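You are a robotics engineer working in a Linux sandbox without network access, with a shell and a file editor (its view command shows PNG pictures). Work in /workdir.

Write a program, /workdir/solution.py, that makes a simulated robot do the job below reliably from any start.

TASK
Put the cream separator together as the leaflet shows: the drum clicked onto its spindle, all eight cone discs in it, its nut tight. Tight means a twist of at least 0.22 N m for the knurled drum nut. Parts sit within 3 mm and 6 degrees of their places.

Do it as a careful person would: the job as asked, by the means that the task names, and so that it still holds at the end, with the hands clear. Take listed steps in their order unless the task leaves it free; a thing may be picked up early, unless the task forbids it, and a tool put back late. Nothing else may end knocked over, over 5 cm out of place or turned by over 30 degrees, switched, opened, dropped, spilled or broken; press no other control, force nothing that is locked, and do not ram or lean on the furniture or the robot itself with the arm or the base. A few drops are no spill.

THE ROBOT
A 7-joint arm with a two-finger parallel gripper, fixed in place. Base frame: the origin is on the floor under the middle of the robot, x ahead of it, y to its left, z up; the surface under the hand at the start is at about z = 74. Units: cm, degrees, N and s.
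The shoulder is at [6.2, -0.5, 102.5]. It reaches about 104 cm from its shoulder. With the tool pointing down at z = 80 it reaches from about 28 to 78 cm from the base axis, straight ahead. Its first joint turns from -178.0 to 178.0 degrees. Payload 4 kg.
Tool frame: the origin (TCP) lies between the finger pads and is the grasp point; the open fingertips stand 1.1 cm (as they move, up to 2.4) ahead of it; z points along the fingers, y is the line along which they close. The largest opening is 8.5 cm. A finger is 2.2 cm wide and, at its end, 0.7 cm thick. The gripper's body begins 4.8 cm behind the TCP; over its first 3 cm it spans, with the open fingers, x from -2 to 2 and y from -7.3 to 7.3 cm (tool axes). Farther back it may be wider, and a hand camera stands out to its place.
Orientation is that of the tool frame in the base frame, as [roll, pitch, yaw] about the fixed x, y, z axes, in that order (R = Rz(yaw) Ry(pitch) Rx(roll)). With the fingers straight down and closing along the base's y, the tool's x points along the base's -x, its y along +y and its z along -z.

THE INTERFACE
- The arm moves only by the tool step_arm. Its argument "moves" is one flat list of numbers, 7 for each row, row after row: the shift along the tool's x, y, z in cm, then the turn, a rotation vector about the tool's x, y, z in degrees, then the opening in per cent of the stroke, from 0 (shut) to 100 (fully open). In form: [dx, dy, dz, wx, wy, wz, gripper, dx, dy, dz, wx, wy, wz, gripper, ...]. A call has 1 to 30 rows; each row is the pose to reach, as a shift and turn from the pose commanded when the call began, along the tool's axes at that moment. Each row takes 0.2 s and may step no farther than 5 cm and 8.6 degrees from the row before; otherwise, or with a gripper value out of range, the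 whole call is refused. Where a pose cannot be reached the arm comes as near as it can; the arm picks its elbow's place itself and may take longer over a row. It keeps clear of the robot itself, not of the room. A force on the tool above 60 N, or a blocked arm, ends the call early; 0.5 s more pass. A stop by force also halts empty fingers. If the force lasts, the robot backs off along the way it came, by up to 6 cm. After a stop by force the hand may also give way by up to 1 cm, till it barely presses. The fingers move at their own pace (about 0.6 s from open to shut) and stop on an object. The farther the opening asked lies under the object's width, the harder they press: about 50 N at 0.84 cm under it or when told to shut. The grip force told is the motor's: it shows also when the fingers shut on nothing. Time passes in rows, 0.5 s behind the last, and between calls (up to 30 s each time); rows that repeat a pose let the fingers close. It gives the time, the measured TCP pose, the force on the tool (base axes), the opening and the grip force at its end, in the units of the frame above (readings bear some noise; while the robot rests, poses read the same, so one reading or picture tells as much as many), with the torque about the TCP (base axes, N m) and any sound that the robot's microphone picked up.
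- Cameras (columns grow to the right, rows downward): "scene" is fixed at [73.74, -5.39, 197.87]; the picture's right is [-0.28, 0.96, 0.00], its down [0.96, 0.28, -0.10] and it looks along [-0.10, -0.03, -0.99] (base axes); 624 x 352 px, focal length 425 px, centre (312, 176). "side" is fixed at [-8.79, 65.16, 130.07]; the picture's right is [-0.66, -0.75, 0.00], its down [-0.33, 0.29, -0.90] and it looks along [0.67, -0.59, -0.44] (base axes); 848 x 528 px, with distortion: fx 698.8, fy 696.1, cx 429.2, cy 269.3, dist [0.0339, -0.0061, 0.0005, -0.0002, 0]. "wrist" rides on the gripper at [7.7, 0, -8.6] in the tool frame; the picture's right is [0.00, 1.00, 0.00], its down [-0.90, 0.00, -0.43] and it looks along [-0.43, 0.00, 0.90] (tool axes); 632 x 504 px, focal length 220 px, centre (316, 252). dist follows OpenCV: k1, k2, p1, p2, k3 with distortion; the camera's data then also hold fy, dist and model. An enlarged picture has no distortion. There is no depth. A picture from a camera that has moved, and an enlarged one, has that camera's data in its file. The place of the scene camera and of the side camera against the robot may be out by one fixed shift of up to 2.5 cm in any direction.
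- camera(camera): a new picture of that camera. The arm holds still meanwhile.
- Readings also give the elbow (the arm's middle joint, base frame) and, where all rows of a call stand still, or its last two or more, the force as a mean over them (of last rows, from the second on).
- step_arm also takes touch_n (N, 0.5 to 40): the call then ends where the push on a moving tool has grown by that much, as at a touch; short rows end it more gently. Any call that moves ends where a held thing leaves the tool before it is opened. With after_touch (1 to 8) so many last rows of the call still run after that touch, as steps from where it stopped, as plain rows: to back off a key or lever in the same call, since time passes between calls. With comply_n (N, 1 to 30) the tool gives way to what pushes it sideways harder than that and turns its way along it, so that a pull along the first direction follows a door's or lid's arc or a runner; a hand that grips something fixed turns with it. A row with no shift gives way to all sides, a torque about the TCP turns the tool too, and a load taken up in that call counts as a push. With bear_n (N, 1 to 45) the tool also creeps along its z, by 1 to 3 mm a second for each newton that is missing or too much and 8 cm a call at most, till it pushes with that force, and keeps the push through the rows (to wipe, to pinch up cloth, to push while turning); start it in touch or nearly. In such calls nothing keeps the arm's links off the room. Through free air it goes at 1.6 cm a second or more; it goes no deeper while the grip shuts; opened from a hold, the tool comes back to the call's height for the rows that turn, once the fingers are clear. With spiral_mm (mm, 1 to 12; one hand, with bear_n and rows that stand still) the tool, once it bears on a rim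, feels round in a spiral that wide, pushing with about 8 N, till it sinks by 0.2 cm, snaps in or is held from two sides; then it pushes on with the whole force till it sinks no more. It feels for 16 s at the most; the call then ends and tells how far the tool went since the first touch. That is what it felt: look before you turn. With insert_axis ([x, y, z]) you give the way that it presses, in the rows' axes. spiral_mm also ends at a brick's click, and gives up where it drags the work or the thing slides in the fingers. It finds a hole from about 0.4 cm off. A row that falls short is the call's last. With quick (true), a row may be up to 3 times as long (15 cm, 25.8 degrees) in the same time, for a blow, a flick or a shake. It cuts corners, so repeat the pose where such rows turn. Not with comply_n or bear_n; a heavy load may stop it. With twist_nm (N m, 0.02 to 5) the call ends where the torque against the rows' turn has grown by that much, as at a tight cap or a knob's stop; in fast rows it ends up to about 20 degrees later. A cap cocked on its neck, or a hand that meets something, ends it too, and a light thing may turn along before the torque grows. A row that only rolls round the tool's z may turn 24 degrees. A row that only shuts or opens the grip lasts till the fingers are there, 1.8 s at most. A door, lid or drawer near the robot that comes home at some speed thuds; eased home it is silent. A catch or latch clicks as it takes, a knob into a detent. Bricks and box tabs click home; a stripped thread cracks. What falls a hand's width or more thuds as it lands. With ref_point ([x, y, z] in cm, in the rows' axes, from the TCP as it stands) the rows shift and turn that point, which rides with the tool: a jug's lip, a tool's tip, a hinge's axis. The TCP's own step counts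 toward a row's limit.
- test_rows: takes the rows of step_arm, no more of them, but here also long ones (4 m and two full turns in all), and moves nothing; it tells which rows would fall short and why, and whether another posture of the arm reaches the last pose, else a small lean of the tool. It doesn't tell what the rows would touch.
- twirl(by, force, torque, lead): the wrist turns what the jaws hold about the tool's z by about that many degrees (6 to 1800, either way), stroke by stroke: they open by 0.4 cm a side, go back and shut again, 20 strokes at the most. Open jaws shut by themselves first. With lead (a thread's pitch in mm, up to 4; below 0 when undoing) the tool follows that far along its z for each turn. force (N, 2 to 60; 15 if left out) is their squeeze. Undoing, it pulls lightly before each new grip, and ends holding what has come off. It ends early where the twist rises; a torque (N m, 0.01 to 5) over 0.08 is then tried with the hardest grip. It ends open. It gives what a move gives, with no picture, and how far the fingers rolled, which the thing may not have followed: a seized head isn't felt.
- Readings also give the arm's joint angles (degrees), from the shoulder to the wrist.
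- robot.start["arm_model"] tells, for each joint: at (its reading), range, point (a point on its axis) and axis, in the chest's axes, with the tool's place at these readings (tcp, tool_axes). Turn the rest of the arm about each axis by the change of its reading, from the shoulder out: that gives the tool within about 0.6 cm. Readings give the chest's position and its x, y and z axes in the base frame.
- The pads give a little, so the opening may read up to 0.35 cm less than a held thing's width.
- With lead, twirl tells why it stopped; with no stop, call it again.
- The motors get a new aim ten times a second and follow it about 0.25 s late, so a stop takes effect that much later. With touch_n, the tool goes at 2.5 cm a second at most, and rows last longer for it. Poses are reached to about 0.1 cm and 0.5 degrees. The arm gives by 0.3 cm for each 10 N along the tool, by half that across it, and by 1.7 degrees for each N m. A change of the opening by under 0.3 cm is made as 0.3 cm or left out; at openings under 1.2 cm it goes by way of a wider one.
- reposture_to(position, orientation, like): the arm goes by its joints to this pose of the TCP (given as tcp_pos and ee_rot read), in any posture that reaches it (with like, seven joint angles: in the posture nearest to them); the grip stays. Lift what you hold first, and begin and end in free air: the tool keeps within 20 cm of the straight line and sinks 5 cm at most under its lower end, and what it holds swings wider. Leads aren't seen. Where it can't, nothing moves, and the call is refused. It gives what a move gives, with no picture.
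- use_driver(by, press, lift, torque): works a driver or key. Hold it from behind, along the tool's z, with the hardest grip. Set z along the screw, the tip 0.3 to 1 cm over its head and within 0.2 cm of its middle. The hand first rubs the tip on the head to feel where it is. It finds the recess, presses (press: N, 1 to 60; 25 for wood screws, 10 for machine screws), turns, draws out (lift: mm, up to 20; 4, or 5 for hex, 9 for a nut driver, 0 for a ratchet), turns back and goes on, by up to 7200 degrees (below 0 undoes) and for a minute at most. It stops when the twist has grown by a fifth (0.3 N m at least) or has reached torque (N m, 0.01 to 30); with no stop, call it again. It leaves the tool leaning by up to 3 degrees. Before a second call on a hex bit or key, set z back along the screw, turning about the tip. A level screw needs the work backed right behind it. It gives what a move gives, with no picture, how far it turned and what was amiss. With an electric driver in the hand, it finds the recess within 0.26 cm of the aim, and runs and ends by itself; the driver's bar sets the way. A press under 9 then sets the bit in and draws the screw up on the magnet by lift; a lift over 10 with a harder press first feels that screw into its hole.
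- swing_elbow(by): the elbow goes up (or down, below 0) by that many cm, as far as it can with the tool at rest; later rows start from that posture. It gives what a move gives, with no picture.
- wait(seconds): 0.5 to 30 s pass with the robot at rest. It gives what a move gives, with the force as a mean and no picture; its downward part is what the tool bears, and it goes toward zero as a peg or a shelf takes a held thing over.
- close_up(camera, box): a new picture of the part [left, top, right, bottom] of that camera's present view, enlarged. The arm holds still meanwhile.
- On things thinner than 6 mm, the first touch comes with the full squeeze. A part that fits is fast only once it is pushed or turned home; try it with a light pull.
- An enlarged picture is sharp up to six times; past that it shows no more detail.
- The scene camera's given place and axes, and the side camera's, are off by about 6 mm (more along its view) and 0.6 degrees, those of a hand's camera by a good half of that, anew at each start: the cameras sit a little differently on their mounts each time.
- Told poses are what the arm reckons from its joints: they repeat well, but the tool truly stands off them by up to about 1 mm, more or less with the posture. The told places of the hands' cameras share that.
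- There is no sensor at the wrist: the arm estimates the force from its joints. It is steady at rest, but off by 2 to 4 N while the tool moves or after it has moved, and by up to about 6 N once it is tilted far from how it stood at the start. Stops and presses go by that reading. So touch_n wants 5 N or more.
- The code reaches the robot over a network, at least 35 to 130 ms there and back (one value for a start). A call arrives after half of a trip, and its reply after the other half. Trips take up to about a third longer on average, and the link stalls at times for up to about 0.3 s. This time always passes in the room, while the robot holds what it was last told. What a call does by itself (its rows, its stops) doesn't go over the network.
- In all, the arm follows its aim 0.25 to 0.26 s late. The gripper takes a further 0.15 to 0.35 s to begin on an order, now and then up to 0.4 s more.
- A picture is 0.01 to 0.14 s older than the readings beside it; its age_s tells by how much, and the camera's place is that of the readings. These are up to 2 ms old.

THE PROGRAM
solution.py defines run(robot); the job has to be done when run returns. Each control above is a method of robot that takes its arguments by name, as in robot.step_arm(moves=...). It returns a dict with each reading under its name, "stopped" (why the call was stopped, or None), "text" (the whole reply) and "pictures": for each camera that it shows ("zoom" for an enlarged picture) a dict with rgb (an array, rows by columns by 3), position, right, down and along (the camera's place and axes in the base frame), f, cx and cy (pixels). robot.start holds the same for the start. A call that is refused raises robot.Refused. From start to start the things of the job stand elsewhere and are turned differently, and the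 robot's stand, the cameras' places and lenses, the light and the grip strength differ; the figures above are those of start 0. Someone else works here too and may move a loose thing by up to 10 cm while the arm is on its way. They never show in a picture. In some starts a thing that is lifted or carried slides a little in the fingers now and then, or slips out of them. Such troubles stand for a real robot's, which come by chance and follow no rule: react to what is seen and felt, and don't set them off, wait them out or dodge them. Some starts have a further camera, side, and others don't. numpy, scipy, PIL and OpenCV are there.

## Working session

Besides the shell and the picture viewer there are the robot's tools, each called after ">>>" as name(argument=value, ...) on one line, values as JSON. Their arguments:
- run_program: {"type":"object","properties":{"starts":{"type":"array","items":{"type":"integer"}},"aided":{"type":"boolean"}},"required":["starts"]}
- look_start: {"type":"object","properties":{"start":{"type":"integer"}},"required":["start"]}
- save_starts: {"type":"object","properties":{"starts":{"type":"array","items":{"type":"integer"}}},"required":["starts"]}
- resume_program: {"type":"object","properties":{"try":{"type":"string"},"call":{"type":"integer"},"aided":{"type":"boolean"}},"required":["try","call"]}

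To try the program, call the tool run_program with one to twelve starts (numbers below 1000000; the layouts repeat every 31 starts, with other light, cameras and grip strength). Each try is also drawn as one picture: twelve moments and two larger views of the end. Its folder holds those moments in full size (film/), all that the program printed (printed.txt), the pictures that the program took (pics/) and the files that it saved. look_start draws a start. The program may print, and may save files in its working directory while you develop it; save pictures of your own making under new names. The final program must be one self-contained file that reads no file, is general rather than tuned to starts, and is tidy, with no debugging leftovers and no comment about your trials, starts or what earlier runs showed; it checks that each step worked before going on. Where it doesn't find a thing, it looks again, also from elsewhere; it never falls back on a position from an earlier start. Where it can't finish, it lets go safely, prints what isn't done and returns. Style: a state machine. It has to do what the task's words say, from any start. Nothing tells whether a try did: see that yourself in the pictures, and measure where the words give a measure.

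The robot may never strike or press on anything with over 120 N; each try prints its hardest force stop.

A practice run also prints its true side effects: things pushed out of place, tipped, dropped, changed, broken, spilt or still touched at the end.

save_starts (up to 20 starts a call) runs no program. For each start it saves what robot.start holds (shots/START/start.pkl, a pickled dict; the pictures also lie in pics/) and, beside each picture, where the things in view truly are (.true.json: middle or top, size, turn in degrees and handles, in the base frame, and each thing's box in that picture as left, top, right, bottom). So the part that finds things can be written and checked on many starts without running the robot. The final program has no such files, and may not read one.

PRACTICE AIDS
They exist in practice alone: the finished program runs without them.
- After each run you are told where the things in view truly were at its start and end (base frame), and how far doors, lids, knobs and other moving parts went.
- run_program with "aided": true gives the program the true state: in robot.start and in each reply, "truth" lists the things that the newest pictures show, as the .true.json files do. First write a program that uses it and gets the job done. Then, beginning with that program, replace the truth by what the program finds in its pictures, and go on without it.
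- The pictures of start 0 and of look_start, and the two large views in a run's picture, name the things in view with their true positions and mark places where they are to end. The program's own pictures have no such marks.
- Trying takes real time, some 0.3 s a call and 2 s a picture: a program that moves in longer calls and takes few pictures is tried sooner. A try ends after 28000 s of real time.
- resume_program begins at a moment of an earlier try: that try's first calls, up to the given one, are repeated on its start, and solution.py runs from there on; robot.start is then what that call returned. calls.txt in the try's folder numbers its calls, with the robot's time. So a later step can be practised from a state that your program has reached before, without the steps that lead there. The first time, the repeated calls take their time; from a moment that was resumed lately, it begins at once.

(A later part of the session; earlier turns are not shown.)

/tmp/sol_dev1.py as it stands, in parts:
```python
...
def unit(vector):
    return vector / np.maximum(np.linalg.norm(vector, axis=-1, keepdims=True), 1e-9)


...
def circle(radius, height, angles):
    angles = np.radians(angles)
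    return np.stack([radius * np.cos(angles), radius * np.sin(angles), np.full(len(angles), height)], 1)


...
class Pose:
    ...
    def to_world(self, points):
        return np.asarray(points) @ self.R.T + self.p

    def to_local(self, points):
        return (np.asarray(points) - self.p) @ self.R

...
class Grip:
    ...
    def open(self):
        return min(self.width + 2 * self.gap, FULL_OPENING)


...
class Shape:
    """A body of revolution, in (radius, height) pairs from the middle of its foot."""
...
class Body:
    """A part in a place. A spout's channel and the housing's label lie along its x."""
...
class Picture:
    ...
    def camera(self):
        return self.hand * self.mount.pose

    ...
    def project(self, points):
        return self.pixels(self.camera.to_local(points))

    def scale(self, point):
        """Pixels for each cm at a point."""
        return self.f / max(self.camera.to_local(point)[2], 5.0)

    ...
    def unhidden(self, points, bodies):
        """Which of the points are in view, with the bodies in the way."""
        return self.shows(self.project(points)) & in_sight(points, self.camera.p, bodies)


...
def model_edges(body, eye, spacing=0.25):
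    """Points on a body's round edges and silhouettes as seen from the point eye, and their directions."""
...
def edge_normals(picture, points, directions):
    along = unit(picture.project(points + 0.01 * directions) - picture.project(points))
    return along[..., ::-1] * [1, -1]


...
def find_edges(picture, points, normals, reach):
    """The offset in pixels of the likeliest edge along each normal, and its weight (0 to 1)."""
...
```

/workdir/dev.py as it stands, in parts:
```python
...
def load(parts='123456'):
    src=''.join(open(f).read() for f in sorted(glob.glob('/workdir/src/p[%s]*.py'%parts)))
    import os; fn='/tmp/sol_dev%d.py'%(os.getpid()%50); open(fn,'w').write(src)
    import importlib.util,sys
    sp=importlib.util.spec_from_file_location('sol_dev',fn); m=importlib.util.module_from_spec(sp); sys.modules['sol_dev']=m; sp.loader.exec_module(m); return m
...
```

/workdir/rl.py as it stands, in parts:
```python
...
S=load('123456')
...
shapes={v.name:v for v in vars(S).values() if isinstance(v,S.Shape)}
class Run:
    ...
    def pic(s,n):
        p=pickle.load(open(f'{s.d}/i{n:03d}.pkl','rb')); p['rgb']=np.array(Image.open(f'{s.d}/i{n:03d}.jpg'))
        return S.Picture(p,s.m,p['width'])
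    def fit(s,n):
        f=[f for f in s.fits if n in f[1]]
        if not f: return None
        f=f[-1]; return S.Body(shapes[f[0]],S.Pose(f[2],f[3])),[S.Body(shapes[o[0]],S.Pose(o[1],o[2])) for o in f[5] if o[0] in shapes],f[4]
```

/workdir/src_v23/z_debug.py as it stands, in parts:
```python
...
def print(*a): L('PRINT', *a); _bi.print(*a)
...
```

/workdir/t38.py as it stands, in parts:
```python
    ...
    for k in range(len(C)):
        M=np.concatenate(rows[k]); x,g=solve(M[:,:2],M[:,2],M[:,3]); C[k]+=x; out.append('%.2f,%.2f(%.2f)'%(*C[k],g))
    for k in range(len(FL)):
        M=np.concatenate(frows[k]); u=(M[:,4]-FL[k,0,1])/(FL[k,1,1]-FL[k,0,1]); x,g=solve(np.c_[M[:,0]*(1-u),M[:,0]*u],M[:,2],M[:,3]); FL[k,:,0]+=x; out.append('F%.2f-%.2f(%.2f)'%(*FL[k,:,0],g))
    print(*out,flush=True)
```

```bash
cd /workdir && cat src/p2_vision.py; cat rl.py
```

```text
# ---------------------------------------------------------------- pictures

def told_camera(data):
    left, _, right = np.linalg.svd(np.array([data['right'], data['down'], data['along']], float).T)
    return Pose(left @ right, np.array(data['position'], float))


def tool_pose(reply):
    return Pose(Rotation.from_euler('xyz', reply['ee_rot'], degrees=True).as_matrix(), np.array(reply['tcp_pos'], float))


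class Mount:
    """Where the hand camera sits on the tool: as told, and how far it truly stands off that."""

    def __init__(self, reading, picture):
        self.told = tool_pose(reading).inverse() * told_camera(picture)
        self.error = Pose(np.eye(3), np.zeros(3))
        self.gains = np.ones(3, np.float32)     # what takes the cast out of its colours

    @property
    def pose(self):
        return self.told * self.error


class Picture:
    """A picture of the hand camera."""

    def __init__(self, data, mount, opening):
        self.mount = mount
        self.hand = told_camera(data) * mount.told.inverse()
        self.rgb = np.asarray(data['rgb'])[..., :3]
        self.smooth = cv2.GaussianBlur(self.rgb.astype(np.float32), (0, 0), 1.0)
        self.f = data['f']
        self.centre = np.array([data['cx'], data['cy']]) - 0.5
        self.size = np.array(self.rgb.shape[1::-1])
        self.free = self.free_of_hand(opening)

    @property
    def camera(self):
        return self.hand * self.mount.pose

    def pixels(self, seen):
        return self.centre + self.f * seen[..., :2] / np.maximum(seen[..., 2:], 0.1)

    def project(self, points):
        return self.pixels(self.camera.to_local(points))

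    def scale(self, point):
        """Pixels for each cm at a point."""
        return self.f / max(self.camera.to_local(point)[2], 5.0)

    def free_of_hand(self, opening):
        """The mask of the pixels that the fingers leave free."""
        free = np.ones(self.rgb.shape[:2], np.uint8)
        balls = np.concatenate(hand_balls(opening))
        balls = np.concatenate([balls[balls[:, 2] > -8], [(0, y, -6.5, 1.5) for y in np.arange(-6, 6.1)]])
        seen = self.mount.pose.to_local(balls[:, :3])
        for pixel, depth, radius in zip(self.pixels(seen), seen[:, 2], balls[:, 3]):
            if depth > 1:
                cv2.circle(free, tuple(int(v) for v in pixel), int(self.f * (radius + 0.22) / depth) + 1, 0, -1)
        free[:3], free[-3:], free[:, :3], free[:, -3:] = 0, 0, 0, 0
        return free

    def shows(self, pixels):
        return self.lookup(self.free, pixels) > 0

    def lookup(self, image, pixels):
        at = np.clip(np.rint(pixels), 0, self.size - 1).astype(int)
        return image[at[..., 1], at[..., 0]]

    def sample(self, pixels):
        """Colours at a two-dimensional array of pixel positions."""
        pixels = pixels.astype(np.float32)
        return cv2.remap(self.smooth, pixels[..., 0], pixels[..., 1], cv2.INTER_LINEAR, borderMode=cv2.BORDER_REPLICATE)

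    def colours(self, pixels):
        return self.sample(pixels) * self.mount.gains

    def unhidden(self, points, bodies):
        """Which of the points are in view, with the bodies in the way."""
        return self.shows(self.project(points)) & in_sight(points, self.camera.p, bodies)


def in_sight(points, eye, bodies):
    """Which of the points none of the bodies hides from an eye."""
    seen = np.ones(len(points), bool)
    rays = points[:, None] + unit(eye - points)[:, None] * (0.2 * 1.09 ** np.arange(52))[:, None]
    for body in bodies:
        if np.linalg.norm(rays[::4, ::4] - body.middle, axis=2).min() < body.shape.radius + body.shape.height:
            seen &= body.distance(rays).min(1) > -0.07
    return seen


def edge_field(image, floor):
    """Edge strength (0 to 1) and direction, as the cosine and sine of twice its angle."""
    gx, gy = (cv2.Sobel(image, cv2.CV_32F, *order, scale=0.125) for order in ((1, 0), (0, 1)))
    xx, yy, xy = (gx * gx).sum(2), (gy * gy).sum(2), (gx * gy).sum(2)
    total = xx + yy + floor ** 2
    return (xx - yy) / total, 2 * xy / total


def model_edges(body, eye, spacing=0.25):
    """Points on a body's round edges and silhouettes as seen from the point eye, and their directions."""
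    shape, points, directions = body.shape, [], []
    for radius, height in shape.marks + shape.rims:
        count = int(np.clip(2 * np.pi * radius / spacing, 5 / spacing, 80))
        angles = np.arange(count) * 360 / count
        points.append(circle(radius, height, angles))
        directions.append(circle(1, 0, angles + 90))
    local = body.pose.to_local(eye)
    for (r0, z0), (r1, z1) in shape.flanks:
        cosine = (r0 + (r1 - r0) * (local[2] - z0) / (z1 - z0)) / max(np.hypot(*local[:2]), 1e-6)
        if abs(cosine) < 0.95:
            sides = bearing(local) + np.degrees(np.arccos(cosine)) * np.array([-1, 1])
            for a, b in zip(circle(r0, z0, sides), circle(r1, z1, sides)):
                shares = np.linspace(0.1, 0.9, max(2, round((z1 - z0) / spacing)))
                points.append(a + shares[:, None] * (b - a))
                directions.append(np.tile(unit(b - a), (len(shares), 1)))
    return body.pose.to_world(np.concatenate(points)), np.concatenate(directions) @ body.pose.R.T


def edge_normals(picture, points, directions):
    along = unit(picture.project(points + 0.01 * directions) - picture.project(points))
    return along[..., ::-1] * [1, -1]


def visible_edges(picture, body, others=(), spacing=0.25):
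    """The model's edge points that are in view, with their normals in the picture."""
    points, directions = model_edges(body, picture.camera.p, spacing)
    seen = picture.unhidden(points, [body, *others])
    return points[seen], edge_normals(picture, points, directions)[seen]


def in_view(picture, body, others):
    """The share of a body's main edges that the picture should show."""
    points = body.pose.to_world(np.concatenate([circle(*mark, np.arange(0, 360, 20)) for mark in body.shape.marks]))
    return picture.unhidden(points, others).mean()


def find_edges(picture, points, normals, reach):
    """The offset in pixels of the likeliest edge along each normal, and its weight (0 to 1)."""
    steps = np.arange(-np.ceil(reach) - 2, np.ceil(reach) + 2.1, 0.5)
    lines = picture.project(points)[:, None] + steps[:, None] * normals[:, None]
    aside = 1.5 * (normals[:, ::-1] * [1, -1])[:, None]
    colours = (picture.sample(lines - aside) + picture.sample(lines) + picture.sample(lines + aside)) / 3
    slope = np.linalg.norm(colours[:, 2:] - colours[:, :-2], axis=2)
    before, here, after = slope[:, :-2], slope[:, 1:-1], slope[:, 2:]
    peak = (here >= before) & (here > after) & (here > 1.5)
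    strength = here / (here + 6)
    best = np.argmax(peak * strength * np.exp(-(steps[2:-2] / (reach + 1)) ** 2), axis=1)
    at = np.arange(len(points)), best
    fine = 0.25 * (before[at] - after[at]) / np.minimum(before[at] - 2 * here[at] + after[at], -1e-6)
    return steps[2:-2][best] + np.clip(fine, -0.25, 0.25), peak[at] * strength[at]


@dataclass
class Fit:
    body: Body
    support: float      # the share of the model's edges that the pictures bear out
    count: int          # how many edge points were in view
    quality: float      # how sharply and how closely they do so, less where there are few


def fit(body, pictures, slack, others=(), reach=0.4, free_mount=False):
    """Moves a body until its edges lie on those of the pictures.

    slack tells how far it may be off: along its x, y and z, and about its x and y.
    With free_mount the camera's place on the tool is corrected as well.
    """
    first, mount = body.pose, pictures[0].mount
    pivot = Pose(np.eye(3), np.array([0, 0, np.mean([z for _, z in body.shape.marks])]))
    first_error = mount.error
    spread = np.array([*slack, *([0.5] * 3 + [0.6] * 3 if free_mount else [])], float)

    def poses(state):
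        pose = first * pivot * Pose(turn([*state[3:5], 0]), state[:3]) * pivot.inverse()
        return pose, first_error * Pose(turn(state[8:]), state[5:8]) if free_mount else first_error

    state = np.zeros(len(spread))
    for width in np.geomspace(reach, 0.05, 6):
        pose, mount.error = poses(state)
        body = Body(body.shape, pose)
        found = []
        for picture in pictures:
            points, normals = visible_edges(picture, body, others)
            if len(points) >= 8:
                scale = picture.scale(body.middle)
                offsets, weights = find_edges(picture, points, normals, max(2.0, width * scale))
                targets = picture.project(points) + offsets[:, None] * normals
                found.append((picture, pose.to_local(points), normals, targets, weights, max(scale, 15.0)))
        if not found:
            return Fit(body, 0.0, 0, 0.0)

        def misses(trial):
            trial_pose, error = poses(trial)
            return np.concatenate([
                ((picture.pixels((picture.hand * mount.told * error).to_local(trial_pose.to_world(local))) - targets)
                 * normals).sum(1) / scale for picture, local, normals, targets, _, scale in found])

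        weights = np.concatenate([entry[4] for entry in found])
        for _ in range(3):
            miss = misses(state)
            slopes = np.stack([(misses(state + step) - miss) / 1e-3 for step in 1e-3 * np.eye(len(state))], 1)
            trust = weights / (1 + (miss / (0.5 * width)) ** 2) / (0.1 + width) ** 2
            state -= np.linalg.solve(slopes.T @ (trust[:, None] * slopes) + np.diag(spread ** -2),
                                     slopes.T @ (trust * miss) + state / spread ** 2)
    miss = np.abs(misses(state))
    pose, mount.error = poses(state)
    return Fit(Body(body.shape, pose), np.mean((miss < 0.06) & (weights > 0.25)), len(miss),
               np.sum(weights * np.exp(-(miss / 0.05) ** 2)) / (len(miss) + 10))


def agreement(picture, points, normals, blur):
    """How well the picture shows edges with these normals at the points, give or take so many cm."""
    cosine, sine = blurred_field(picture, blur * picture.scale(points.reshape(-1, 3).mean(0)))
    pixels, nx, ny = picture.project(points), normals[..., 0], normals[..., 1]
    return picture.lookup(cosine, pixels) * (nx * nx - ny * ny) + picture.lookup(sine, pixels) * 2 * nx * ny


def shift_scores(body, pictures, shifts, others, blur):
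    """How well a body's edges show (0 to 1) at each of the shifts."""
    total, count = np.zeros(len(shifts)), 0
    for picture in pictures:
        points, normals = visible_edges(picture, body, others, spacing=0.5)
        if len(points) >= 8:
            total += agreement(picture, points + shifts[:, None], normals, blur).sum(1)
            count += len(points)
    return total / max(count, 1)


def best_shift(body, pictures, shifts, others=(), blur=0.12):
    """A body at the shift at which its edges show best, and its score."""
    scores = shift_scores(body, pictures, shifts, others, blur)
    return Body(body.shape, body.pose.shifted(shifts[np.argmax(scores)])), scores.max()


def likeliest(trials, pictures, others, blur, count):
    """The best few guesses from pairs of a body and the shifts at which it is tried."""
    guesses = []
    for body, shifts in trials:
        scores = shift_scores(body, pictures, shifts, others, blur)
        for _ in range(3):
            best = np.argmax(scores)
            guesses.append((scores[best], Body(body.shape, body.pose.shifted(shifts[best]))))
            scores[np.linalg.norm(shifts - shifts[best], axis=1) < 3 * blur] = -1
    return distinct(guesses, 3 * blur, count)


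def distinct(guesses, apart, count):
    """The best few bodies from pairs of a score and a body, no more than two of them in one place."""
    chosen = []
    for _, guess in sorted(guesses, key=lambda entry: -entry[0]):
        if len(chosen) < count and sum(np.linalg.norm(guess.middle - other.middle) < apart for other in chosen) < 2:
            chosen.append(guess)
    return chosen


class Space:
    """A box of cells round a place, in which a part is tried in every pose in which it would touch something."""

    def __init__(self, shape, point, reach, things):
        self.shape = shape
        self.size = np.hypot(shape.radius, shape.height / 2)
        self.blur = 0.1 + 0.04 * self.size
        self.cell = 1.3 * self.blur
        self.margin = int(self.size / self.cell) + 2
        column = np.linspace([*point[:2], TABLE], [*point[:2], TABLE + 33], 12)
        things = [thing for thing in things if thing.distance(column).min() < 1.4 * reach + self.size]
        self.bodies = [thing for thing in things if isinstance(thing, Body)]
        low = np.array([*(point[:2] - reach), TABLE])
        high = np.array([*(point[:2] + reach), max([TABLE + BOARD_TOP] + [body.top for body in self.bodies]) + self.size])
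        axes = (np.arange(a - self.margin * self.cell, b + self.margin * self.cell, self.cell) for a, b in zip(low, high))
        self.cells = np.stack(np.meshgrid(*axes, indexing='ij'), -1)
        gaps = np.min([self.cells[..., 2] - TABLE] + [thing.distance(self.cells) for thing in things], axis=0)
        self.gaps = sliding_window_view(np.int8(np.clip(10 * gaps / self.cell, -99, 99)), np.array(gaps.shape) - 2 * self.margin)
        self.middle = np.array([*point[:2], max(point[2], TABLE + self.size / 2)])

    def steps(self, points):
        return np.rint((points - self.middle) / self.cell).astype(int)

    def evidence(self, picture):
        """How well each cell shows an edge that may be the part's, for each of eight directions in the picture."""
        scale = picture.scale(self.middle)
        cosine, sine = blurred_field(picture, self.blur * scale)
        ways = np.float32([(x * cosine + y * sine) / np.maximum(1, np.hypot(cosine, sine))
                           for x, y, _ in circle(1, 0, np.arange(0, 360, 45))])
        brush = cv2.getStructuringElement(cv2.MORPH_ELLIPSE, (2 * int((self.blur + 0.25) * scale) + 1,) * 2)
        known = np.zeros(ways.shape, np.uint8)
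        for body in self.bodies:
            points, normals = visible_edges(picture, Body(body.shape.traced, body.pose), self.bodies)
            cols, rows = np.rint(picture.project(points)).astype(int).T
            known[(way_of(normals) + [[-1], [0], [1]]) % 8, rows, cols] = 1
        ways *= 1 - 0.85 * (ways > 0) * np.float32([cv2.dilate(way, brush) for way in known])
        if self.shape.colour != 'steel':
            ways *= 0.2 + 0.8 * cv2.dilate(np.float32(has_colour(picture.smooth * picture.mount.gains, self.shape.colour)), brush)
        pixels = picture.project(self.cells)
        return np.array([picture.lookup(way, pixels).ravel() for way in ways])

    def spread_edges(self, picture, body):
        """A body's edge points and their normals, thinned out where the picture shows them crowded."""
        points, normals = visible_edges(picture, body, spacing=1.5 * self.cell)
        squares = np.floor(picture.project(points) / (1.7 * self.cell * picture.scale(self.middle))) @ [1, 1000]
        kept = np.unique(squares[::-1], return_index=True)[1]
        return points[::-1][kept], normals[::-1][kept]

    def guesses(self, pictures, count):
        """The poses whose edges the pictures show best."""
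        shape, cells = self.shape, self.cells.reshape(-1, 3)
        strides = np.array([np.prod(self.cells.shape[1:3]), self.cells.shape[2], 1])
        evidence, surface, found = [self.evidence(picture) for picture in pictures], shape.surface(2.5 * self.cell), []
        for R in shape.attitudes(np.degrees(2.2 * self.blur / self.size)):
            body = Body(shape, Pose(R, self.middle - shape.height / 2 * R[:, 2]))
            least = self.gaps[tuple(self.steps(body.pose.to_world(surface)).T + self.margin)].min(0)
            places = (np.argwhere((least > -13) & (least < 6)) + self.margin) @ strides
            scores, seen = np.zeros(len(places)), 1
            for picture, volumes in zip(pictures, evidence):
                points, normals = self.spread_edges(picture, body)
                scores += volumes.take((way_of(normals) * len(cells) + self.steps(points) @ strides)[:, None] + places).sum(0)
                seen += len(points)
            for _ in range(3 * bool(len(places))):
                best = cells[places[np.argmax(scores)]]
                found.append((scores.max() / np.sqrt(seen), Body(shape, body.pose.shifted(best - self.middle))))
                scores[np.linalg.norm(cells[places] - best, axis=1) < self.size / 2] = -1
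        return distinct(found, 2.2, count)


def way_of(normals):
    """The number of the nearest of eight directions."""
    return np.rint(np.arctan2(normals[:, 1], normals[:, 0]) * 8 / np.pi).astype(int) % 8


def best_fits(guesses, pictures, slack, others=(), reach=0.3):
    """The fits that start from the guesses, the best first."""
    fits = sorted((fit(guess, pictures, slack, others, reach) for guess in guesses), key=lambda found: -found.quality)
    fits[:2] = [max(found, fit(found.body, pictures, slack, others, 0.2), key=lambda entry: entry.quality) for found in fits[:2]]
    return sorted(fits, key=lambda found: -found.quality)


def line_up(body, pictures):
    """Shifts a body, and the camera across its view, so that several pictures roughly agree on the body's place."""
    mount, rows, shifts = pictures[0].mount, [], []
    for picture in pictures:
        camera = picture.camera
        sight = body.middle - camera.p
        across = camera.R[:2, :2] - np.outer(sight[:2], camera.R[2, :2]) / sight[2]
        rows.append(np.c_[np.eye(2), -across])
        shifts.append((best_shift(body, [picture], level_shifts(3.0, 0.12))[0].pose.p - body.pose.p)[:2])
    solution = np.linalg.lstsq(np.concatenate(rows), np.concatenate(shifts), rcond=None)[0]
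    mount.error = mount.error * upright(*solution[2:], 0)
    return Body(body.shape, body.pose.shifted([*solution[:2], 0]))


def fit_with_mount(body, pictures):
    """The fit of an upright body to several views of it, together with the camera's true place on the tool."""
    mount, trials = pictures[0].mount, []
    for depth in np.arange(-2.0, 2.1, 0.5):
        mount.error = upright(0, 0, depth)
        found = fit(line_up(body, pictures), pictures, (1, 1, 0.1, 0.01, 0.01), free_mount=True)
        trials.append((found, mount.error))
    found, mount.error = max(trials, key=lambda trial: trial[0].quality)
    return fit(found.body, pictures, (1, 1, 0.05, 0.01, 0.01), reach=0.2, free_mount=True)


def blurred_field(picture, width):
    """The picture's edge field, spread over so many pixels."""
    width = max(1, int(round(width)))
    cache = picture.__dict__.setdefault('fields', {})
    if width not in cache:
        parts = edge_field(picture.smooth, 3.0)
        cache[width] = [cv2.GaussianBlur(part, (0, 0), width) * picture.free * max(1.0, width / 2) for part in parts]
    return cache[width]


def level_shifts(reach, step):
    steps = np.arange(-reach, reach + step / 2, step)
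    return np.array([(x, y, 0.0) for x in steps for y in steps if np.hypot(x, y) <= reach + step / 2])
from dev import *
S=load('123456')
np.set_printoptions(precision=2,suppress=True,linewidth=200)
shapes={v.name:v for v in vars(S).values() if isinstance(v,S.Shape)}
class Run:
    def __init__(s,name):
        s.d=glob.glob('/workdir/runs/'+name)[0]; s.i=int(s.d.split('start')[1].split('_')[0])
        s.fits=pickle.load(open(s.d+'/fits.pkl','rb'))
        last=sorted(glob.glob(s.d+'/i*.pkl'))[-1]; p=pickle.load(open(last,'rb'))
        s.m=S.Mount(start(s.i),start(s.i)['pictures']['wrist']); s.m.error=S.Pose(*p['err'])
        if 'told' in p: s.m.told=S.Pose(*p['told'])
        if 'gains' in p: s.m.gains=p['gains']
    def pic(s,n):
        p=pickle.load(open(f'{s.d}/i{n:03d}.pkl','rb')); p['rgb']=np.array(Image.open(f'{s.d}/i{n:03d}.jpg'))
        return S.Picture(p,s.m,p['width'])
    def fit(s,n):
        f=[f for f in s.fits if n in f[1]]
        if not f: return None
        f=f[-1]; return S.Body(shapes[f[0]],S.Pose(f[2],f[3])),[S.Body(shapes[o[0]],S.Pose(o[1],o[2])) for o in f[5] if o[0] in shapes],f[4]
```

```bash
cd /workdir && cat src/p6_job.py
```

```text
# ---------------------------------------------------------------- the job

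@dataclass
class Step:
    """A part and its place: the height of its foot over the housing's, and its heading from the label."""
    shape: Shape
    height: float
    heading: float = 0.0
    drops: tuple = (0.0, 0.0)   # how far it may slide down the drum's tube by itself, at least and at most
    entry: float = 0.8          # how far over its place the close fit begins
    proud: float = 0.0          # how far over its place it comes to rest until it is fastened


DISC_PITCH = 0.6
STEPS = [
    Step(DRUM, 6.3, entry=1.5, proud=0.6), Step(RING, 8.55, drops=(0.55, 2.6)),
    *(Step(DISC, 9.15 + k * DISC_PITCH, drops=(0.2, 4.6), entry=7.15 - k * DISC_PITCH) for k in range(8)),
    Step(NECKED, 9.15 + 8 * DISC_PITCH, drops=(0.0, 0.8), entry=2.35),
    Step(HOOD, 9.1, entry=1.3), Step(NUT, 17.9, proud=0.8),
    Step(MILK, 9.5, heading=-60), Step(CREAM, 17.1, heading=60), Step(CHAMBER, 19.9), Step(FLOAT, 20.2),
    Step(TANK, 22.9), Step(PLUG, 23.2, entry=1.5, proud=1.4)]
SEARCH_ORDER = [TANK, MILK, CREAM, CHAMBER, NECKED, RING, FLOAT, PLUG, HOOD, NUT, DISC, DRUM]
NUT_TORQUE, NUT_PITCH = 0.35, 1.75     # N m, mm
NUT_STROKE, NUT_STROKES = 130, 24
LIKELY, CERTAIN = 0.55, 0.7     # supports of a fit
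SEARCH_REACH = 7.0
TRIES = 6                       # setbacks that one step may have
MOVES = 16                      # and moves that it may take


class State(Enum):
    SURVEY = auto()
    CHOOSE = auto()
    SEARCH = auto()
    PLAN = auto()
    APPROACH = auto()
    GRASP = auto()
    CARRY = auto()
    SET = auto()
    FASTEN = auto()
    RELEASE = auto()
    CHECK = auto()
    JUDGE = auto()
    RECOVER = auto()
    FINISH = auto()


class Job:
    """The state machine. Each state is a method that returns the next state."""

    def __init__(self, robot):
        self.arm = Arm(robot)
        self.scene = Scene()
        self.planner = Planner(self.scene)
        self.steps = list(STEPS)
        self.part = None            # the body that is being worked on
        self.pick = self.place = None
        self.final = False          # whether this move ends in the part's place
        self.held = None            # the part, in the tool's frame
        self.lost_at = None         # where it left the hand by mishap
        self.aside = np.zeros(3)    # the shift with which the last disc slid onto the tube
        self.fastened = False       # whether the part of the present step has been pressed home or tightened
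        self.setbacks = 0           # in the present step
        self.moves = 0              # likewise

    def run(self):
        state = State.SURVEY
        while state is not State.FINISH:
            try:
                state = getattr(self, state.name.lower())()
            except Exception as setback:
                print(f'{state.name.lower()}: {setback}')
                if state in (State.APPROACH, State.GRASP):
                    self.planner.failed.append(self.pick.tool)
                self.setbacks += 1
                state = State.FINISH if self.setbacks > TRIES + 2 else State.RECOVER
        self.finish()

    # ------------------------------------------------------------ states

    def survey(self):
        """Looks over the whole table, each time from other places, and finds the parts that are still to go in."""
        arm, scene = self.arm, self.scene
        arm.rise(self.safe_height())
        arm.opening = 0.0
        ahead, height, count = ((45, 44, 5), (48, 41, 5), (43, 43, 6))[self.setbacks % 3]
        views = [Pose(about_z(180) @ DOWN @ about_y(13), np.array([ahead, y, TABLE + height]))
                 for y in np.linspace(-42, 42, count)]
        arm.repost(views[0])
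        pictures = []
        for view in views:
            arm.go(view, step=4.5)
            pictures.append(arm.picture())
        scene.loose = []
        if not scene.board:
            scene.lay_out(pictures)
            self.calibrate()
        scene.lay_out(pictures)
        for shape in SEARCH_ORDER:
            scene.find_standing(shape, self.missing(shape))
        if not scene.board:
            scene.find_fixtures()
            self.setbacks = 0
        scene.find_fallen([shape for shape in SEARCH_ORDER for _ in range(self.missing(shape))])
        return State.CHOOSE

    def choose(self):
        """Takes a part for the next step, and looks closely at it unless it stands as usual."""
        if not self.steps:
            return State.FINISH
        shape = self.steps[0].shape
        if self.missing(shape):
            return State.SEARCH
        self.part = part = self.candidates()[0]
        astray = shape in ON_BOARD and not self.scene.is_racked(shape, part.middle)
        if (self.setbacks or shape.nose or astray or part.pose.tilt > 20) and not self.inspect(part):
            self.scene.loose.remove(part)
            return State.CHOOSE
        return State.PLAN

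    def search(self):
        """Looks for a part that the survey did not show: where something unknown lies, in its place and where it fell."""
        scene, shape, goal = self.scene, self.steps[0].shape, self.goal()
        places = [np.array([*blob.mean(0), TABLE]) for blob in scene.strays()[:3]] + [goal.p]
        if self.lost_at is not None:
            below = np.array([*self.lost_at[:2], TABLE])
            places = [goal.p, below, *places[:-1], *(below + circle(1.6 * SEARCH_REACH, 0, np.arange(0, 360, 60)))]
        best = 0.0
        for place in places:
            pictures = self.views(place + circle(SEARCH_REACH + shape.radius, shape.height / 2 + 1, np.arange(0, 360, 20)))
            found = pictures and scene.find_near(shape, place, SEARCH_REACH, pictures)
            support = self.inspect(found.body) if found else 0.0
            if support > best:
                best, self.part = support, found.body
            if best >= CERTAIN:
                break
        if not best:
            raise Setback(f'the {shape.name} was not found')
        if self.misfit(self.part, goal) < 1:
            return State.JUDGE
        scene.loose.append(self.part)
        return State.PLAN

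    def plan(self):
        """Plans the next move: of a part to its place if that can be done in one, else one that prepares for it."""
        self.moves += 1
        for part in [self.part] + [body for body in self.candidates() if body is not self.part]:
            move = self.final_move(part)
            self.final = move is not None
            move = move or self.preparing_move(part)
            if not move:
                part, move = self.planner.clearing(part, lambda body: self.final_move(body) or self.preparing_move(body))
            if move and self.moves <= MOVES:
                self.part, (self.pick, self.place) = part, move
                return State.APPROACH
        raise Setback(f'no hold was found for the {self.part.shape.name}')

    def approach(self):
        """Comes down over the part, looking from three heights."""
        arm, part, pick = self.arm, self.part, self.pick
        arm.opening = pick.hold.grip.open
        over = pick.tool.shifted(pick.rise * pick.way)
        high = (within_reach(over.raised(max(0, TABLE + level - over.p[2]))) for level in (18, 15, 12))
        self.travel(next((tool for tool in high if posture(tool) is not None), over))
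        self.check_surroundings()
        arm.go(over, touch_n=12)
        pictures = [arm.picture_of(part, 2.5)]
        self.locate(part, pictures, 1.5)
        if angle_between(part.pose.axis, pick.part.axis) > 25:
            return State.PLAN
        arm.go(self.grasp_pose().shifted(2.5 * pick.way), touch_n=12)
        pictures.append(arm.picture_of(part))
        self.locate(part, pictures, 0.3)
        last = fit(part, pictures[1:], (0.05, 0.05, 0.05, 0.5, 0.5), self.scene.bodies(but=part), reach=0.1)
        if last.support < 0.42 or angle_between(part.pose.axis, pick.part.axis) > 25:
            raise Setback(f'the {part.shape.name} has moved')
        return State.GRASP

    def grasp(self):
        arm, part, grip = self.arm, self.part, self.pick.hold.grip
        tool = self.grasp_pose()
        arm.go(tool.shifted(2.2 * self.pick.way))
        arm.go(tool, step=0.4, touch_n=9)
        arm.settle(tool)
        arm.set_opening(grip.width - grip.squeeze)
        self.check_grip()
        self.held = Body(part.shape, arm.pose.inverse() * part.pose)
        self.scene.loose.remove(part)
        if self.final and self.awaits_fastening(part):
            return State.FASTEN
        arm.go(tool.raised(self.pick.rise), step=1.2)
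        self.measure_held()
        return State.CARRY

    def carry(self):
        self.travel(self.set_pose().raised(self.place.rise))
        return State.SET

    def set(self):
        """Lowers the part onto its place. Where it catches, it is lifted, measured anew and tried a little aside."""
        arm, place = self.arm, self.place
        step = self.steps[0] if self.final else Step(self.part.shape, 0.0)
        for aside in [self.aside, *circle(0.11, 0, [180, 0]), np.zeros(3), *circle(0.12, 0, [120, 240, 60, 300])]:
            self.measure_held()
            tool = self.set_pose().shifted(aside)
            arm.settle(tool.raised(min(place.rise - 0.7, arm.pose.p[2] - tool.p[2])))
            self.lower(tool, place.drop, step.entry)
            self.check_grip()
            if arm.pose.p[2] - tool.p[2] < place.drop + step.proud + (0.35 if self.final else 0.8):
                self.aside = aside * (step.shape is DISC)
                return State.FASTEN if step.proud else State.RELEASE
            arm.go(arm.aim.raised(1.2), step=0.6)
        raise Setback(f'the {self.part.shape.name} catches on its way down')

    def fasten(self):
        """Tightens the nut, or presses the drum or the plug home."""
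        shape = self.part.shape
        self.fastened = self.tighten() if shape is NUT else self.press()
        if not self.fastened:
            self.let_go()
            raise Setback(f'the {shape.name} did not get fast')
        return State.RELEASE

    def release(self):
        self.let_go()
        return State.CHECK

    def check(self):
        """Sees whether the part is where it was to go."""
        part, goal = self.part, self.place.rest
        part.pose = goal
        if part.shape.nose or not self.sighting(part, [self.arm.picture_of(part)], 0.5) or self.misfit(part, goal) > 0.8:
            part.pose = goal
            if not self.inspect(part):
                raise Setback(f'the {part.shape.name} is not where it was put')
        if self.final:
            return State.JUDGE
        self.scene.loose.append(part)
        return State.PLAN if part.shape is self.steps[0].shape else State.CHOOSE

    def judge(self):
        """Ends the step if its part sits right; if not, the part is taken up again."""
        part, goal = self.part, self.goal()
        if self.misfit(part, goal) < 1 and (self.fastened or not self.steps[0].proud):
            self.scene.stack.append(Body(part.shape, goal))
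            self.steps.pop(0)
            self.setbacks, self.moves, self.lost_at, self.fastened, self.planner.failed = 0, 0, None, False, []
            return State.CHOOSE
        print(f'check: the {part.shape.name} does not sit right')
        self.setbacks, self.fastened = self.setbacks + 1, False
        self.scene.loose.append(part)
        return State.FINISH if self.setbacks > TRIES else State.PLAN

    def recover(self):
        """Frees the hand and takes it up, for a new start from the survey."""
        arm = self.arm
        if self.held:
            if self.is_gripped():
                self.put_down()
            self.lost_at = (arm.pose * self.held.pose).p
        self.held = None
        if self.pick:
            arm.set_opening(max(arm.width, self.pick.hold.grip.open))
        arm.rise(self.safe_height())
        return State.FINISH if self.setbacks > TRIES else State.SURVEY

    def finish(self):
        """Takes the hand clear and tells what is left."""
        with suppress(Setback):
            self.arm.rise(self.arm.pose.p[2] + 6)
        if self.steps:
            print('not done:', ', '.join(dict.fromkeys(step.shape.name for step in self.steps)))

    # ------------------------------------------------------------ looking

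    def missing(self, shape):
        return sum(step.shape is shape for step in self.steps) - sum(body.shape is shape for body in self.scene.loose)

    def candidates(self):
        """The loose parts that the next step can use: those off their racks first, then the nearest."""
        scene = self.scene
        return sorted((body for body in scene.loose if body.shape is self.steps[0].shape), key=lambda body: (
            scene.is_racked(body.shape, body.middle), np.linalg.norm(body.middle - scene.stack[0].middle)))

    def calibrate(self):
        """Finds the housing, and from several views of it the camera's true place on the hand."""
        arm, scene = self.arm, self.scene
        found = scene.plan.standing(HOUSING, TABLE)
        if not found:
            raise Setback('the housing was not found')
        housing, pictures = found[0][0], []
        scene.stack = [housing]
        for view in ((28, 88, 10, -36), (26, 60, 30, 0), (36, 0, 12, 0), (26, -40, -12, 0), (24, -88, 12, 0)):
            self.travel(arm.viewpoint(housing.pose.p + 8 * UP, *view))
            pictures.append(arm.picture_of(housing))
        found = fit_with_mount(housing, pictures)
        if found.support < 0.75:
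            raise Setback('the views of the housing do not agree')
        rim = colours_at(found.body.pose.to_world(circle(6.6, HOUSING.height, np.arange(0, 360, 10))), pictures, [])
        arm.mount.gains *= IVORY / np.exp(tint(np.median(rim, axis=0)))
        housing, score = headed(found.body, pictures)
        if score < 0.25:
            raise Setback('the label of the housing was not made out')
        scene.stack = [housing]

    def check_surroundings(self):
        """Makes sure that the things near the part are still where they were."""
        picture = self.arm.picture()
        for body in self.scene.loose:
            others = self.scene.bodies(but=body)
            near = np.linalg.norm(body.middle - self.part.middle) < body.shape.radius + 14
            if near and in_view(picture, body, others) > 0.7:
                score = best_shift(body, [picture], level_shifts(1.0, 0.15), others)[1]
                if score < 0.25 and not self.setbacks:
                    raise Setback(f'the {body.shape.name} is not where it was')

    def views(self, points, but=None):
        """Pictures of some points from the three places from which the least of them is hidden."""
        arm, middle, options = self.arm, points.mean(0), []
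        for view in ((-20, 12, -18), (0, 12, 0), (20, 12, 18), (0, -8, 0), (0, 32, 0)):
            tools = (arm.viewpoint(middle, points[:, 2].max() - middle[2] + far, *view) for far in range(24, 45, 4))
            for tool in tools:
                if posture(tool) is not None and hand_room([tool], arm.width, self.scene.things()) > 2:
                    seen = in_sight(points, (tool * arm.mount.pose).p, self.scene.bodies(but)).mean()
                    options.append((min(seen, 0.8), tool))
                    break
        pictures = []
        for _, tool in sorted(options, key=lambda option: -option[0])[:3]:
            self.travel(tool)
            pictures.append(arm.picture(points + 3.0 * unit(points - middle)))
        return pictures

    def inspect(self, body):
        """Takes a closer look at a part, which may lie otherwise than was thought. Returns the support for it, or 0."""
        pictures = self.views(body.pose.to_world(body.shape.skin), but=body)
        if not pictures:
            return 0.0
        found = self.refit(body, pictures, 1.5)
        if found.support < 0.85:
            other = self.scene.find_near(body.shape, body.middle, 3.0, pictures, but=body)
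            if other and other.quality > found.quality + 0.03:
                body.pose = other.body.pose
        support = self.sighting(body, pictures, 1.5)
        if support and body.shape.nose:
            body.pose = headed(body, pictures, self.scene.bodies(but=body))[0].pose
        return support * (not self.scene.is_known(body, body))

    def refit(self, body, pictures, reach):
        """The best fit of a resting body within reach of its pose."""
        others, first = self.scene.bodies(but=body), Body(body.shape, squared(body))
        yaws = (0, -3, 3, -6, 6, -10, 10) if 20 < body.pose.tilt < 160 and reach > 1 else (0,)
        trials = [(Body(body.shape, upright(0, 0, 0, yaw).about(body.middle) * first.pose), level_shifts(reach, 0.1)) for yaw in yaws]
        found = best_fits([first, *likeliest(trials, pictures, others, 0.08, 3)], pictures, resting_slack(first), others)[0]
        return right_way_round(found, pictures, others) if body.shape is NUT else found

    def sighting(self, body, pictures, reach):
        """The support with which the pictures show a body near its pose, which is then corrected; or 0."""
        found = self.refit(body, pictures, reach)
        if found.support < LIKELY or not shows_its_colour(found.body, pictures, self.scene.bodies(but=body)):
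            return 0.0
        body.pose = self.scene.grounded(found.body)
        return found.support

    def locate(self, body, pictures, reach):
        if not self.sighting(body, pictures, reach):
            raise Setback(f'the {body.shape.name} is not where it should be')

    @staticmethod
    def misfit(body, goal):
        """How far a body is off its goal; 1 is the most that will do."""
        off = goal.to_local(body.pose.p)
        heading = abs(bearing(body.pose.R[:, 0] @ goal.R)) if body.shape.nose else 0.0
        return max(np.hypot(*off[:2]) / 0.3, abs(off[2]) / 0.35, angle_between(body.pose.axis, goal.axis) / 5, heading / 4)

    def awaits_fastening(self, body):
        """Whether a body stands on its place and only needs to be pressed home or tightened."""
        goal, proud = self.goal(), self.steps[0].proud
        return proud and self.misfit(body, goal.raised(np.clip(body.pose.p[2] - goal.p[2], 0, proud))) < 1

    def is_gripped(self):
        return abs(self.arm.width - self.pick.hold.grip.width + 0.1) < min(0.45, self.pick.hold.grip.width / 2)

    def check_grip(self):
        if not self.is_gripped():
            raise Setback(f'the {self.part.shape.name} is not in the fingers')

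    def is_home(self):
        self.measure_held()
        return (self.arm.pose * self.held.pose).p[2] < self.place.part.p[2] + 0.2

    def measure_held(self):
        """Finds out how the part sits in the fingers, in which it may have slid or swung."""
        self.arm.rest()
        self.check_grip()
        hand, hold = self.arm.pose, self.pick.hold
        body = Body(self.held.shape, hand * self.held.pose)
        pictures = [self.arm.picture_of(body)]
        slides = level_shifts(0.9, 0.1) @ hand.R.T[[0, 2, 1]]
        swings = [hand * Pose(turn([x, y, 0]), np.zeros(3)).about(hold.on_pad) * self.held.pose
                  for x in ((-6, -3, 0, 3, 6) if hold.grip.radius else (0,)) for y in range(-20, 21, 4)]
        guesses = likeliest([(Body(body.shape, pose), slides) for pose in swings], pictures, (), 0.07, 5)
        found, other = (best_fits(bodies, pictures, (0.3, 0.3, 0.3, 3, 3), reach=0.25)[0] for bodies in ([body], guesses))
        found = other if other.quality > found.quality + 0.04 else found
        if found.support < (LIKELY if abs(hold.lean) < 45 else 0.35):
            raise Setback(f'the {body.shape.name} does not sit right in the fingers')
        self.held = Body(body.shape, hand.inverse() * found.body.pose)

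    # ------------------------------------------------------------ moving

    def goal(self):
        step = self.steps[0]
        return self.scene.stack[0].pose.raised(step.height).spun(step.heading)

    def safe_height(self):
        """A height at which the hand is clear of everything, even if the present part is on the stack."""
        return max([body.top + self.steps[0].shape.height + 6 for body in self.scene.stack] + [TABLE + 30])

    def final_move(self, body):
        """The stations for taking a part straight to its place, or None."""
        if body.shape is DRUM and body.pose.tilt > 20:
            return None
        goal = self.goal()
        rise = max(other.top for other in self.scene.stack) - goal.p[2] + 1.5
        return next(self.planner.moves(body, [goal], rise, self.steps[0].drops, 0 if body.shape is NUT else 48), None)

    def preparing_move(self, body):
        """The stations for a move after which a part is easier to take to its place, or None."""
        def stopover(moved):
            return self.planner.stopover(moved, self.final_move)

        def onward(moved):
            return self.final_move(moved) or stopover(moved)

        return stopover(body) or (self.planner.turnabout(body, onward) if body.pose.tilt > 20 else None)

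    def grasp_pose(self):
        """The planned hold, on the part as it was last seen."""
        planned, seen = self.pick.part, self.part.pose
        moved = Pose(swing(planned.axis, seen.axis) @ planned.R, seen.p)
        tool = moved * self.pick.hold.tool
        return Pose(self.pick.tool.R, tool.p) if planned.gap(moved)[1] < 3 else tool

    def set_pose(self):
        """The tool pose that puts the part, as it sits in the fingers, where it is to go."""
        goal, held, planned = self.place.part, self.held.pose, self.place.tool.R
        R = goal.R @ held.R.T if self.held.shape.nose else swing(planned @ held.axis, goal.axis) @ planned
        return Pose(R, goal.p - R @ held.p)

    def lower(self, tool, end, entry):
        """Goes down to a height over a pose, slowly at the height entry and at the end, unless it touches before."""
        height, way = self.arm.pose.p[2] - tool.p[2], []
        while height > end:
            height -= 0.1 if abs(height - entry - 0.15) < 0.65 else 0.15 if height < end + 0.7 else 0.4
            way.append(tool.raised(max(height, end - 0.05)))
        self.arm.follow(way, touch_n=6.5)

    def tighten(self):
        """Turns the nut down, stroke by stroke. Tells whether the twist rose to the full torque twice running."""
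        arm, first, tight = self.arm, self.arm.pose, 0
        travel = first.p[2] - self.set_pose().p[2]
        for stroke in range(1, NUT_STROKES):
            stopped = arm.call('twirl', by=NUT_STROKE, force=20, torque=NUT_TORQUE, lead=NUT_PITCH)['stopped']
            tight = tight + 1 if stopped else 0
            if stopped and 'torque' not in stopped or tight == 2:
                return 'torque' in stopped
            arm.opening = arm.width
            middle = first.raised(-min(stroke * NUT_STROKE / 360 * NUT_PITCH / 10, travel))
            arm.go(middle, middle.spun(-NUT_STROKE / 2))
        return False

    def press(self):
        """Presses the held part down. Tells whether it went home, which the drum does with a click."""
        arm = self.arm
        for force in (25, 45, 45, 45, 45):
            arm.follow([arm.aim] * 5, bear_n=force, insert_axis=(-UP @ arm.aim.R).tolist())
            if arm.reply.get('heard') if self.part.shape is DRUM else self.is_home():
                return True
        return self.is_home()

    def let_go(self):
        arm, place = self.arm, self.place
        arm.set_opening(place.hold.grip.open)
        self.held, self.lost_at = None, place.rest.p
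        arm.go(arm.aim.shifted(max(place.tool.p[2] + place.rise - arm.aim.p[2], 4.0) * place.way), step=1.5)

    def put_down(self):
        """Lowers what the hand holds until it touches, on a free spot of the table if the hand gets to one."""
        arm, shape = self.arm, self.held.shape
        body = Body(shape, arm.pose * self.held.pose)
        hang = arm.pose.p[2] - body.pose.to_world(shape.skin)[:, 2].min()
        overs = [within_reach(arm.pose.shifted([*(spot - body.middle[:2]), TABLE + hang + 4.0 - arm.pose.p[2]]))
                 for spot in self.planner.free_spots(body, shape.radius + 5.0)]
        for over in overs:
            with suppress(Setback):
                if hand_room([over, over.raised(-2.0)], self.pick.hold.grip.open, self.scene.things()) > 0.5:
                    self.travel(over)
                    break
        self.lower(arm.pose.raised(TABLE + hang - arm.pose.p[2]), -0.5, 0.8)

    def travel(self, goal):
        arm = self.arm
        arm.go(*self.planner.route(arm.pose, arm.joints, goal, max(arm.opening, arm.width), self.held))


def run(robot):
    Job(robot).run()
```

```bash
cd /workdir && cat > t43.py <<'EOF'
from rl import *
import os
sets=[]
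for d in sorted(glob.glob('runs/02[0-9]_*')):
    try: R=Run(os.path.basename(d))
    except Exception: continue
    F=[f for f in R.fits if f[0]=='plug' and f[4]>.55]
    groups=[]
    for f in F:
        for g in groups:
            if np.linalg.norm(g[0][3]-f[3])<.5 and abs(g[0][1][0]-f[1][0])<6: g.append(f); break
        else: groups.append([f])
    ly=[g for g in groups if S.Pose(g[-1][2],g[-1][3]).tilt>50 and g[-1][3][2]<78]
    for g in ly[:2]:
        ns=sorted({n for f in g for n in f[1]}); f=g[-1]
        try: sets.append([S.Pose(f[2],f[3]),[R.pic(n) for n in ns],[S.Body(shapes[o[0]],S.Pose(o[1],o[2])) for o in f[5] if o[0] in shapes]])
        except Exception as e: pass
print(len(sets),[(round(s[0].tilt),len(s[1])) for s in sets])
D=S.PLUG
C=np.array([(1.1,9.02),(0.9,9.2),(1.1,7),(0.58,7),(0.45,-0.05)],float); FL=np.array([((1.1, 7), (1.1, 9.02)), ((0.58, 3.5), (0.58, 7)),((0.58,0.3),(0.58,3.5))],float)
def shape(C,FL): 
    return S.replace(D,outline=[(0, 0), (0.4, 0), (0.56, 0.2), (0.56, 7), (1.1, 7), (1.1, 9.02), (0.9, 9.2), (0, 9.2)],marks=[tuple(c) for c in C[:1]],rims=[tuple(c) for c in C[1:]],flanks=[tuple(map(tuple,f)) for f in FL])
for it in range(6):
    sh=shape(C,FL); rows=[[] for _ in C]; frows=[[] for _ in FL]; sup=[];zs=[]
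    for s in sets:
        f=S.fit(S.Body(sh,s[0]),s[1],(.5,.5,.5,3,3),s[2],.25); s[0]=f.body.pose; sup.append(f.support); zs.append((s[0].p[2]-74,s[0].to_world([0,0,8])[2]-74))
        for p in s[1]:
            eye=p.camera.p; sc=p.scale(f.body.middle)
            def add(out,pts,dirs):
                seen=p.unhidden(pts,[f.body,*s[2]])
                if seen.sum()<2: return
                pts,dirs=pts[seen],dirs[seen]; nr=S.edge_normals(p,pts,dirs); off,w=S.find_edges(p,pts,nr,max(2,(.25 if it<3 else .12)*sc))
                loc=s[0].to_local(pts); rad=S.unit(loc*[1,1,0])@s[0].R.T
                J=[((p.project(pts+.01*v)-p.project(pts))*nr).sum(1)/.01/sc for v in (rad,s[0].axis)]
                out.append(np.c_[J[0],J[1],off/sc,w,loc[:,2]])
            for k,(r,z) in enumerate(C):
                a=np.arange(0,360,12); add(rows[k],s[0].to_world(S.circle(r,z,a)),S.circle(1,0,a+90)@s[0].R.T)
            for k,fl in enumerate(FL):
                one=S.Shape.__new__(S.Shape); one.marks=[(1,0)]; one.rims=[]; one.flanks=[tuple(map(tuple,fl))]
                pts,dirs=S.model_edges(S.Body(one,s[0]),eye)
                if len(pts)>25: add(frows[k],pts[25:],dirs[25:])
    print('support %.2f  z tip, head'%np.mean(sup),np.median(zs,axis=0))
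    def solve(A,b,w):
        x=np.zeros(A.shape[1])
        for _ in range(8):
            t=w/(1+((b-A@x)/.05)**2)**2; x=np.linalg.solve(A.T@(t[:,None]*A)+3*np.eye(A.shape[1]),A.T@(t*b))
        return x,np.mean((np.abs(b-A@x)<.06)&(w>.25))
    out=[]
    for k in range(len(C)):
        M=np.concatenate(rows[k]); x,g=solve(M[:,:2],M[:,2],M[:,3]); C[k]+=x; out.append('%.2f,%.2f(%.2f)'%(*C[k],g))
    for k in range(len(FL)):
        M=np.concatenate(frows[k]); u=(M[:,4]-FL[k,0,1])/(FL[k,1,1]-FL[k,0,1]); x,g=solve(np.c_[M[:,0]*(1-u),M[:,0]*u],M[:,2],M[:,3]); FL[k,:,0]+=x; out.append('F%.2f-%.2f(%.2f)'%(*FL[k,:,0],g))
    print(*out,flush=True)
EOF
python t43.py; python - <<'EOF'
import json,glob
for f in glob.glob('/workdir/shots/0/pics/*.true.json')[:3]:
    t=json.load(open(f))
    for x in (t if isinstance(t,list) else t.get('things',t)):
        s=json.dumps(x)
        if 'plug' in s: print(f,s)
EOF
```

```text
6 [(85, 2), (85, 5), (88, 5), (85, 4), (90, 3), (85, 5)]
support 0.78  z tip, head [0.64 1.18]
1.08,9.01(0.59) 0.89,9.19(0.60) 1.08,7.00(0.67) 0.61,7.03(0.52) 0.45,-0.02(0.48) F1.09-1.09(0.76) F0.57-0.58(0.62) F0.57-0.58(0.63)
support 0.80  z tip, head [0.68 1.21]
1.08,9.01(0.57) 0.89,9.19(0.60) 1.07,7.00(0.66) 0.62,7.04(0.49) 0.46,-0.01(0.55) F1.09-1.08(0.72) F0.57-0.58(0.63) F0.58-0.58(0.66)
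support 0.80  z tip, head [0.69 1.21]
1.08,9.01(0.58) 0.89,9.19(0.59) 1.06,6.99(0.68) 0.62,7.07(0.57) 0.46,-0.00(0.56) F1.09-1.08(0.71) F0.57-0.58(0.63) F0.58-0.58(0.67)
support 0.80  z tip, head [0.7  1.21]
1.08,9.00(0.64) 0.89,9.19(0.61) 1.06,7.00(0.69) 0.61,7.04(0.65) 0.45,-0.00(0.58) F1.09-1.08(0.73) F0.57-0.58(0.65) F0.57-0.58(0.68)
support 0.80  z tip, head [0.7  1.21]
1.09,9.00(0.61) 0.89,9.19(0.61) 1.06,6.99(0.70) 0.62,7.07(0.62) 0.44,-0.00(0.58) F1.09-1.08(0.71) F0.57-0.58(0.64) F0.57-0.58(0.68)
support 0.80  z tip, head [0.71 1.21]
1.09,9.00(0.64) 0.89,9.19(0.61) 1.06,7.00(0.69) 0.61,7.04(0.65) 0.44,-0.00(0.57) F1.09-1.08(0.72) F0.57-0.58(0.65) F0.57-0.57(0.68)
```

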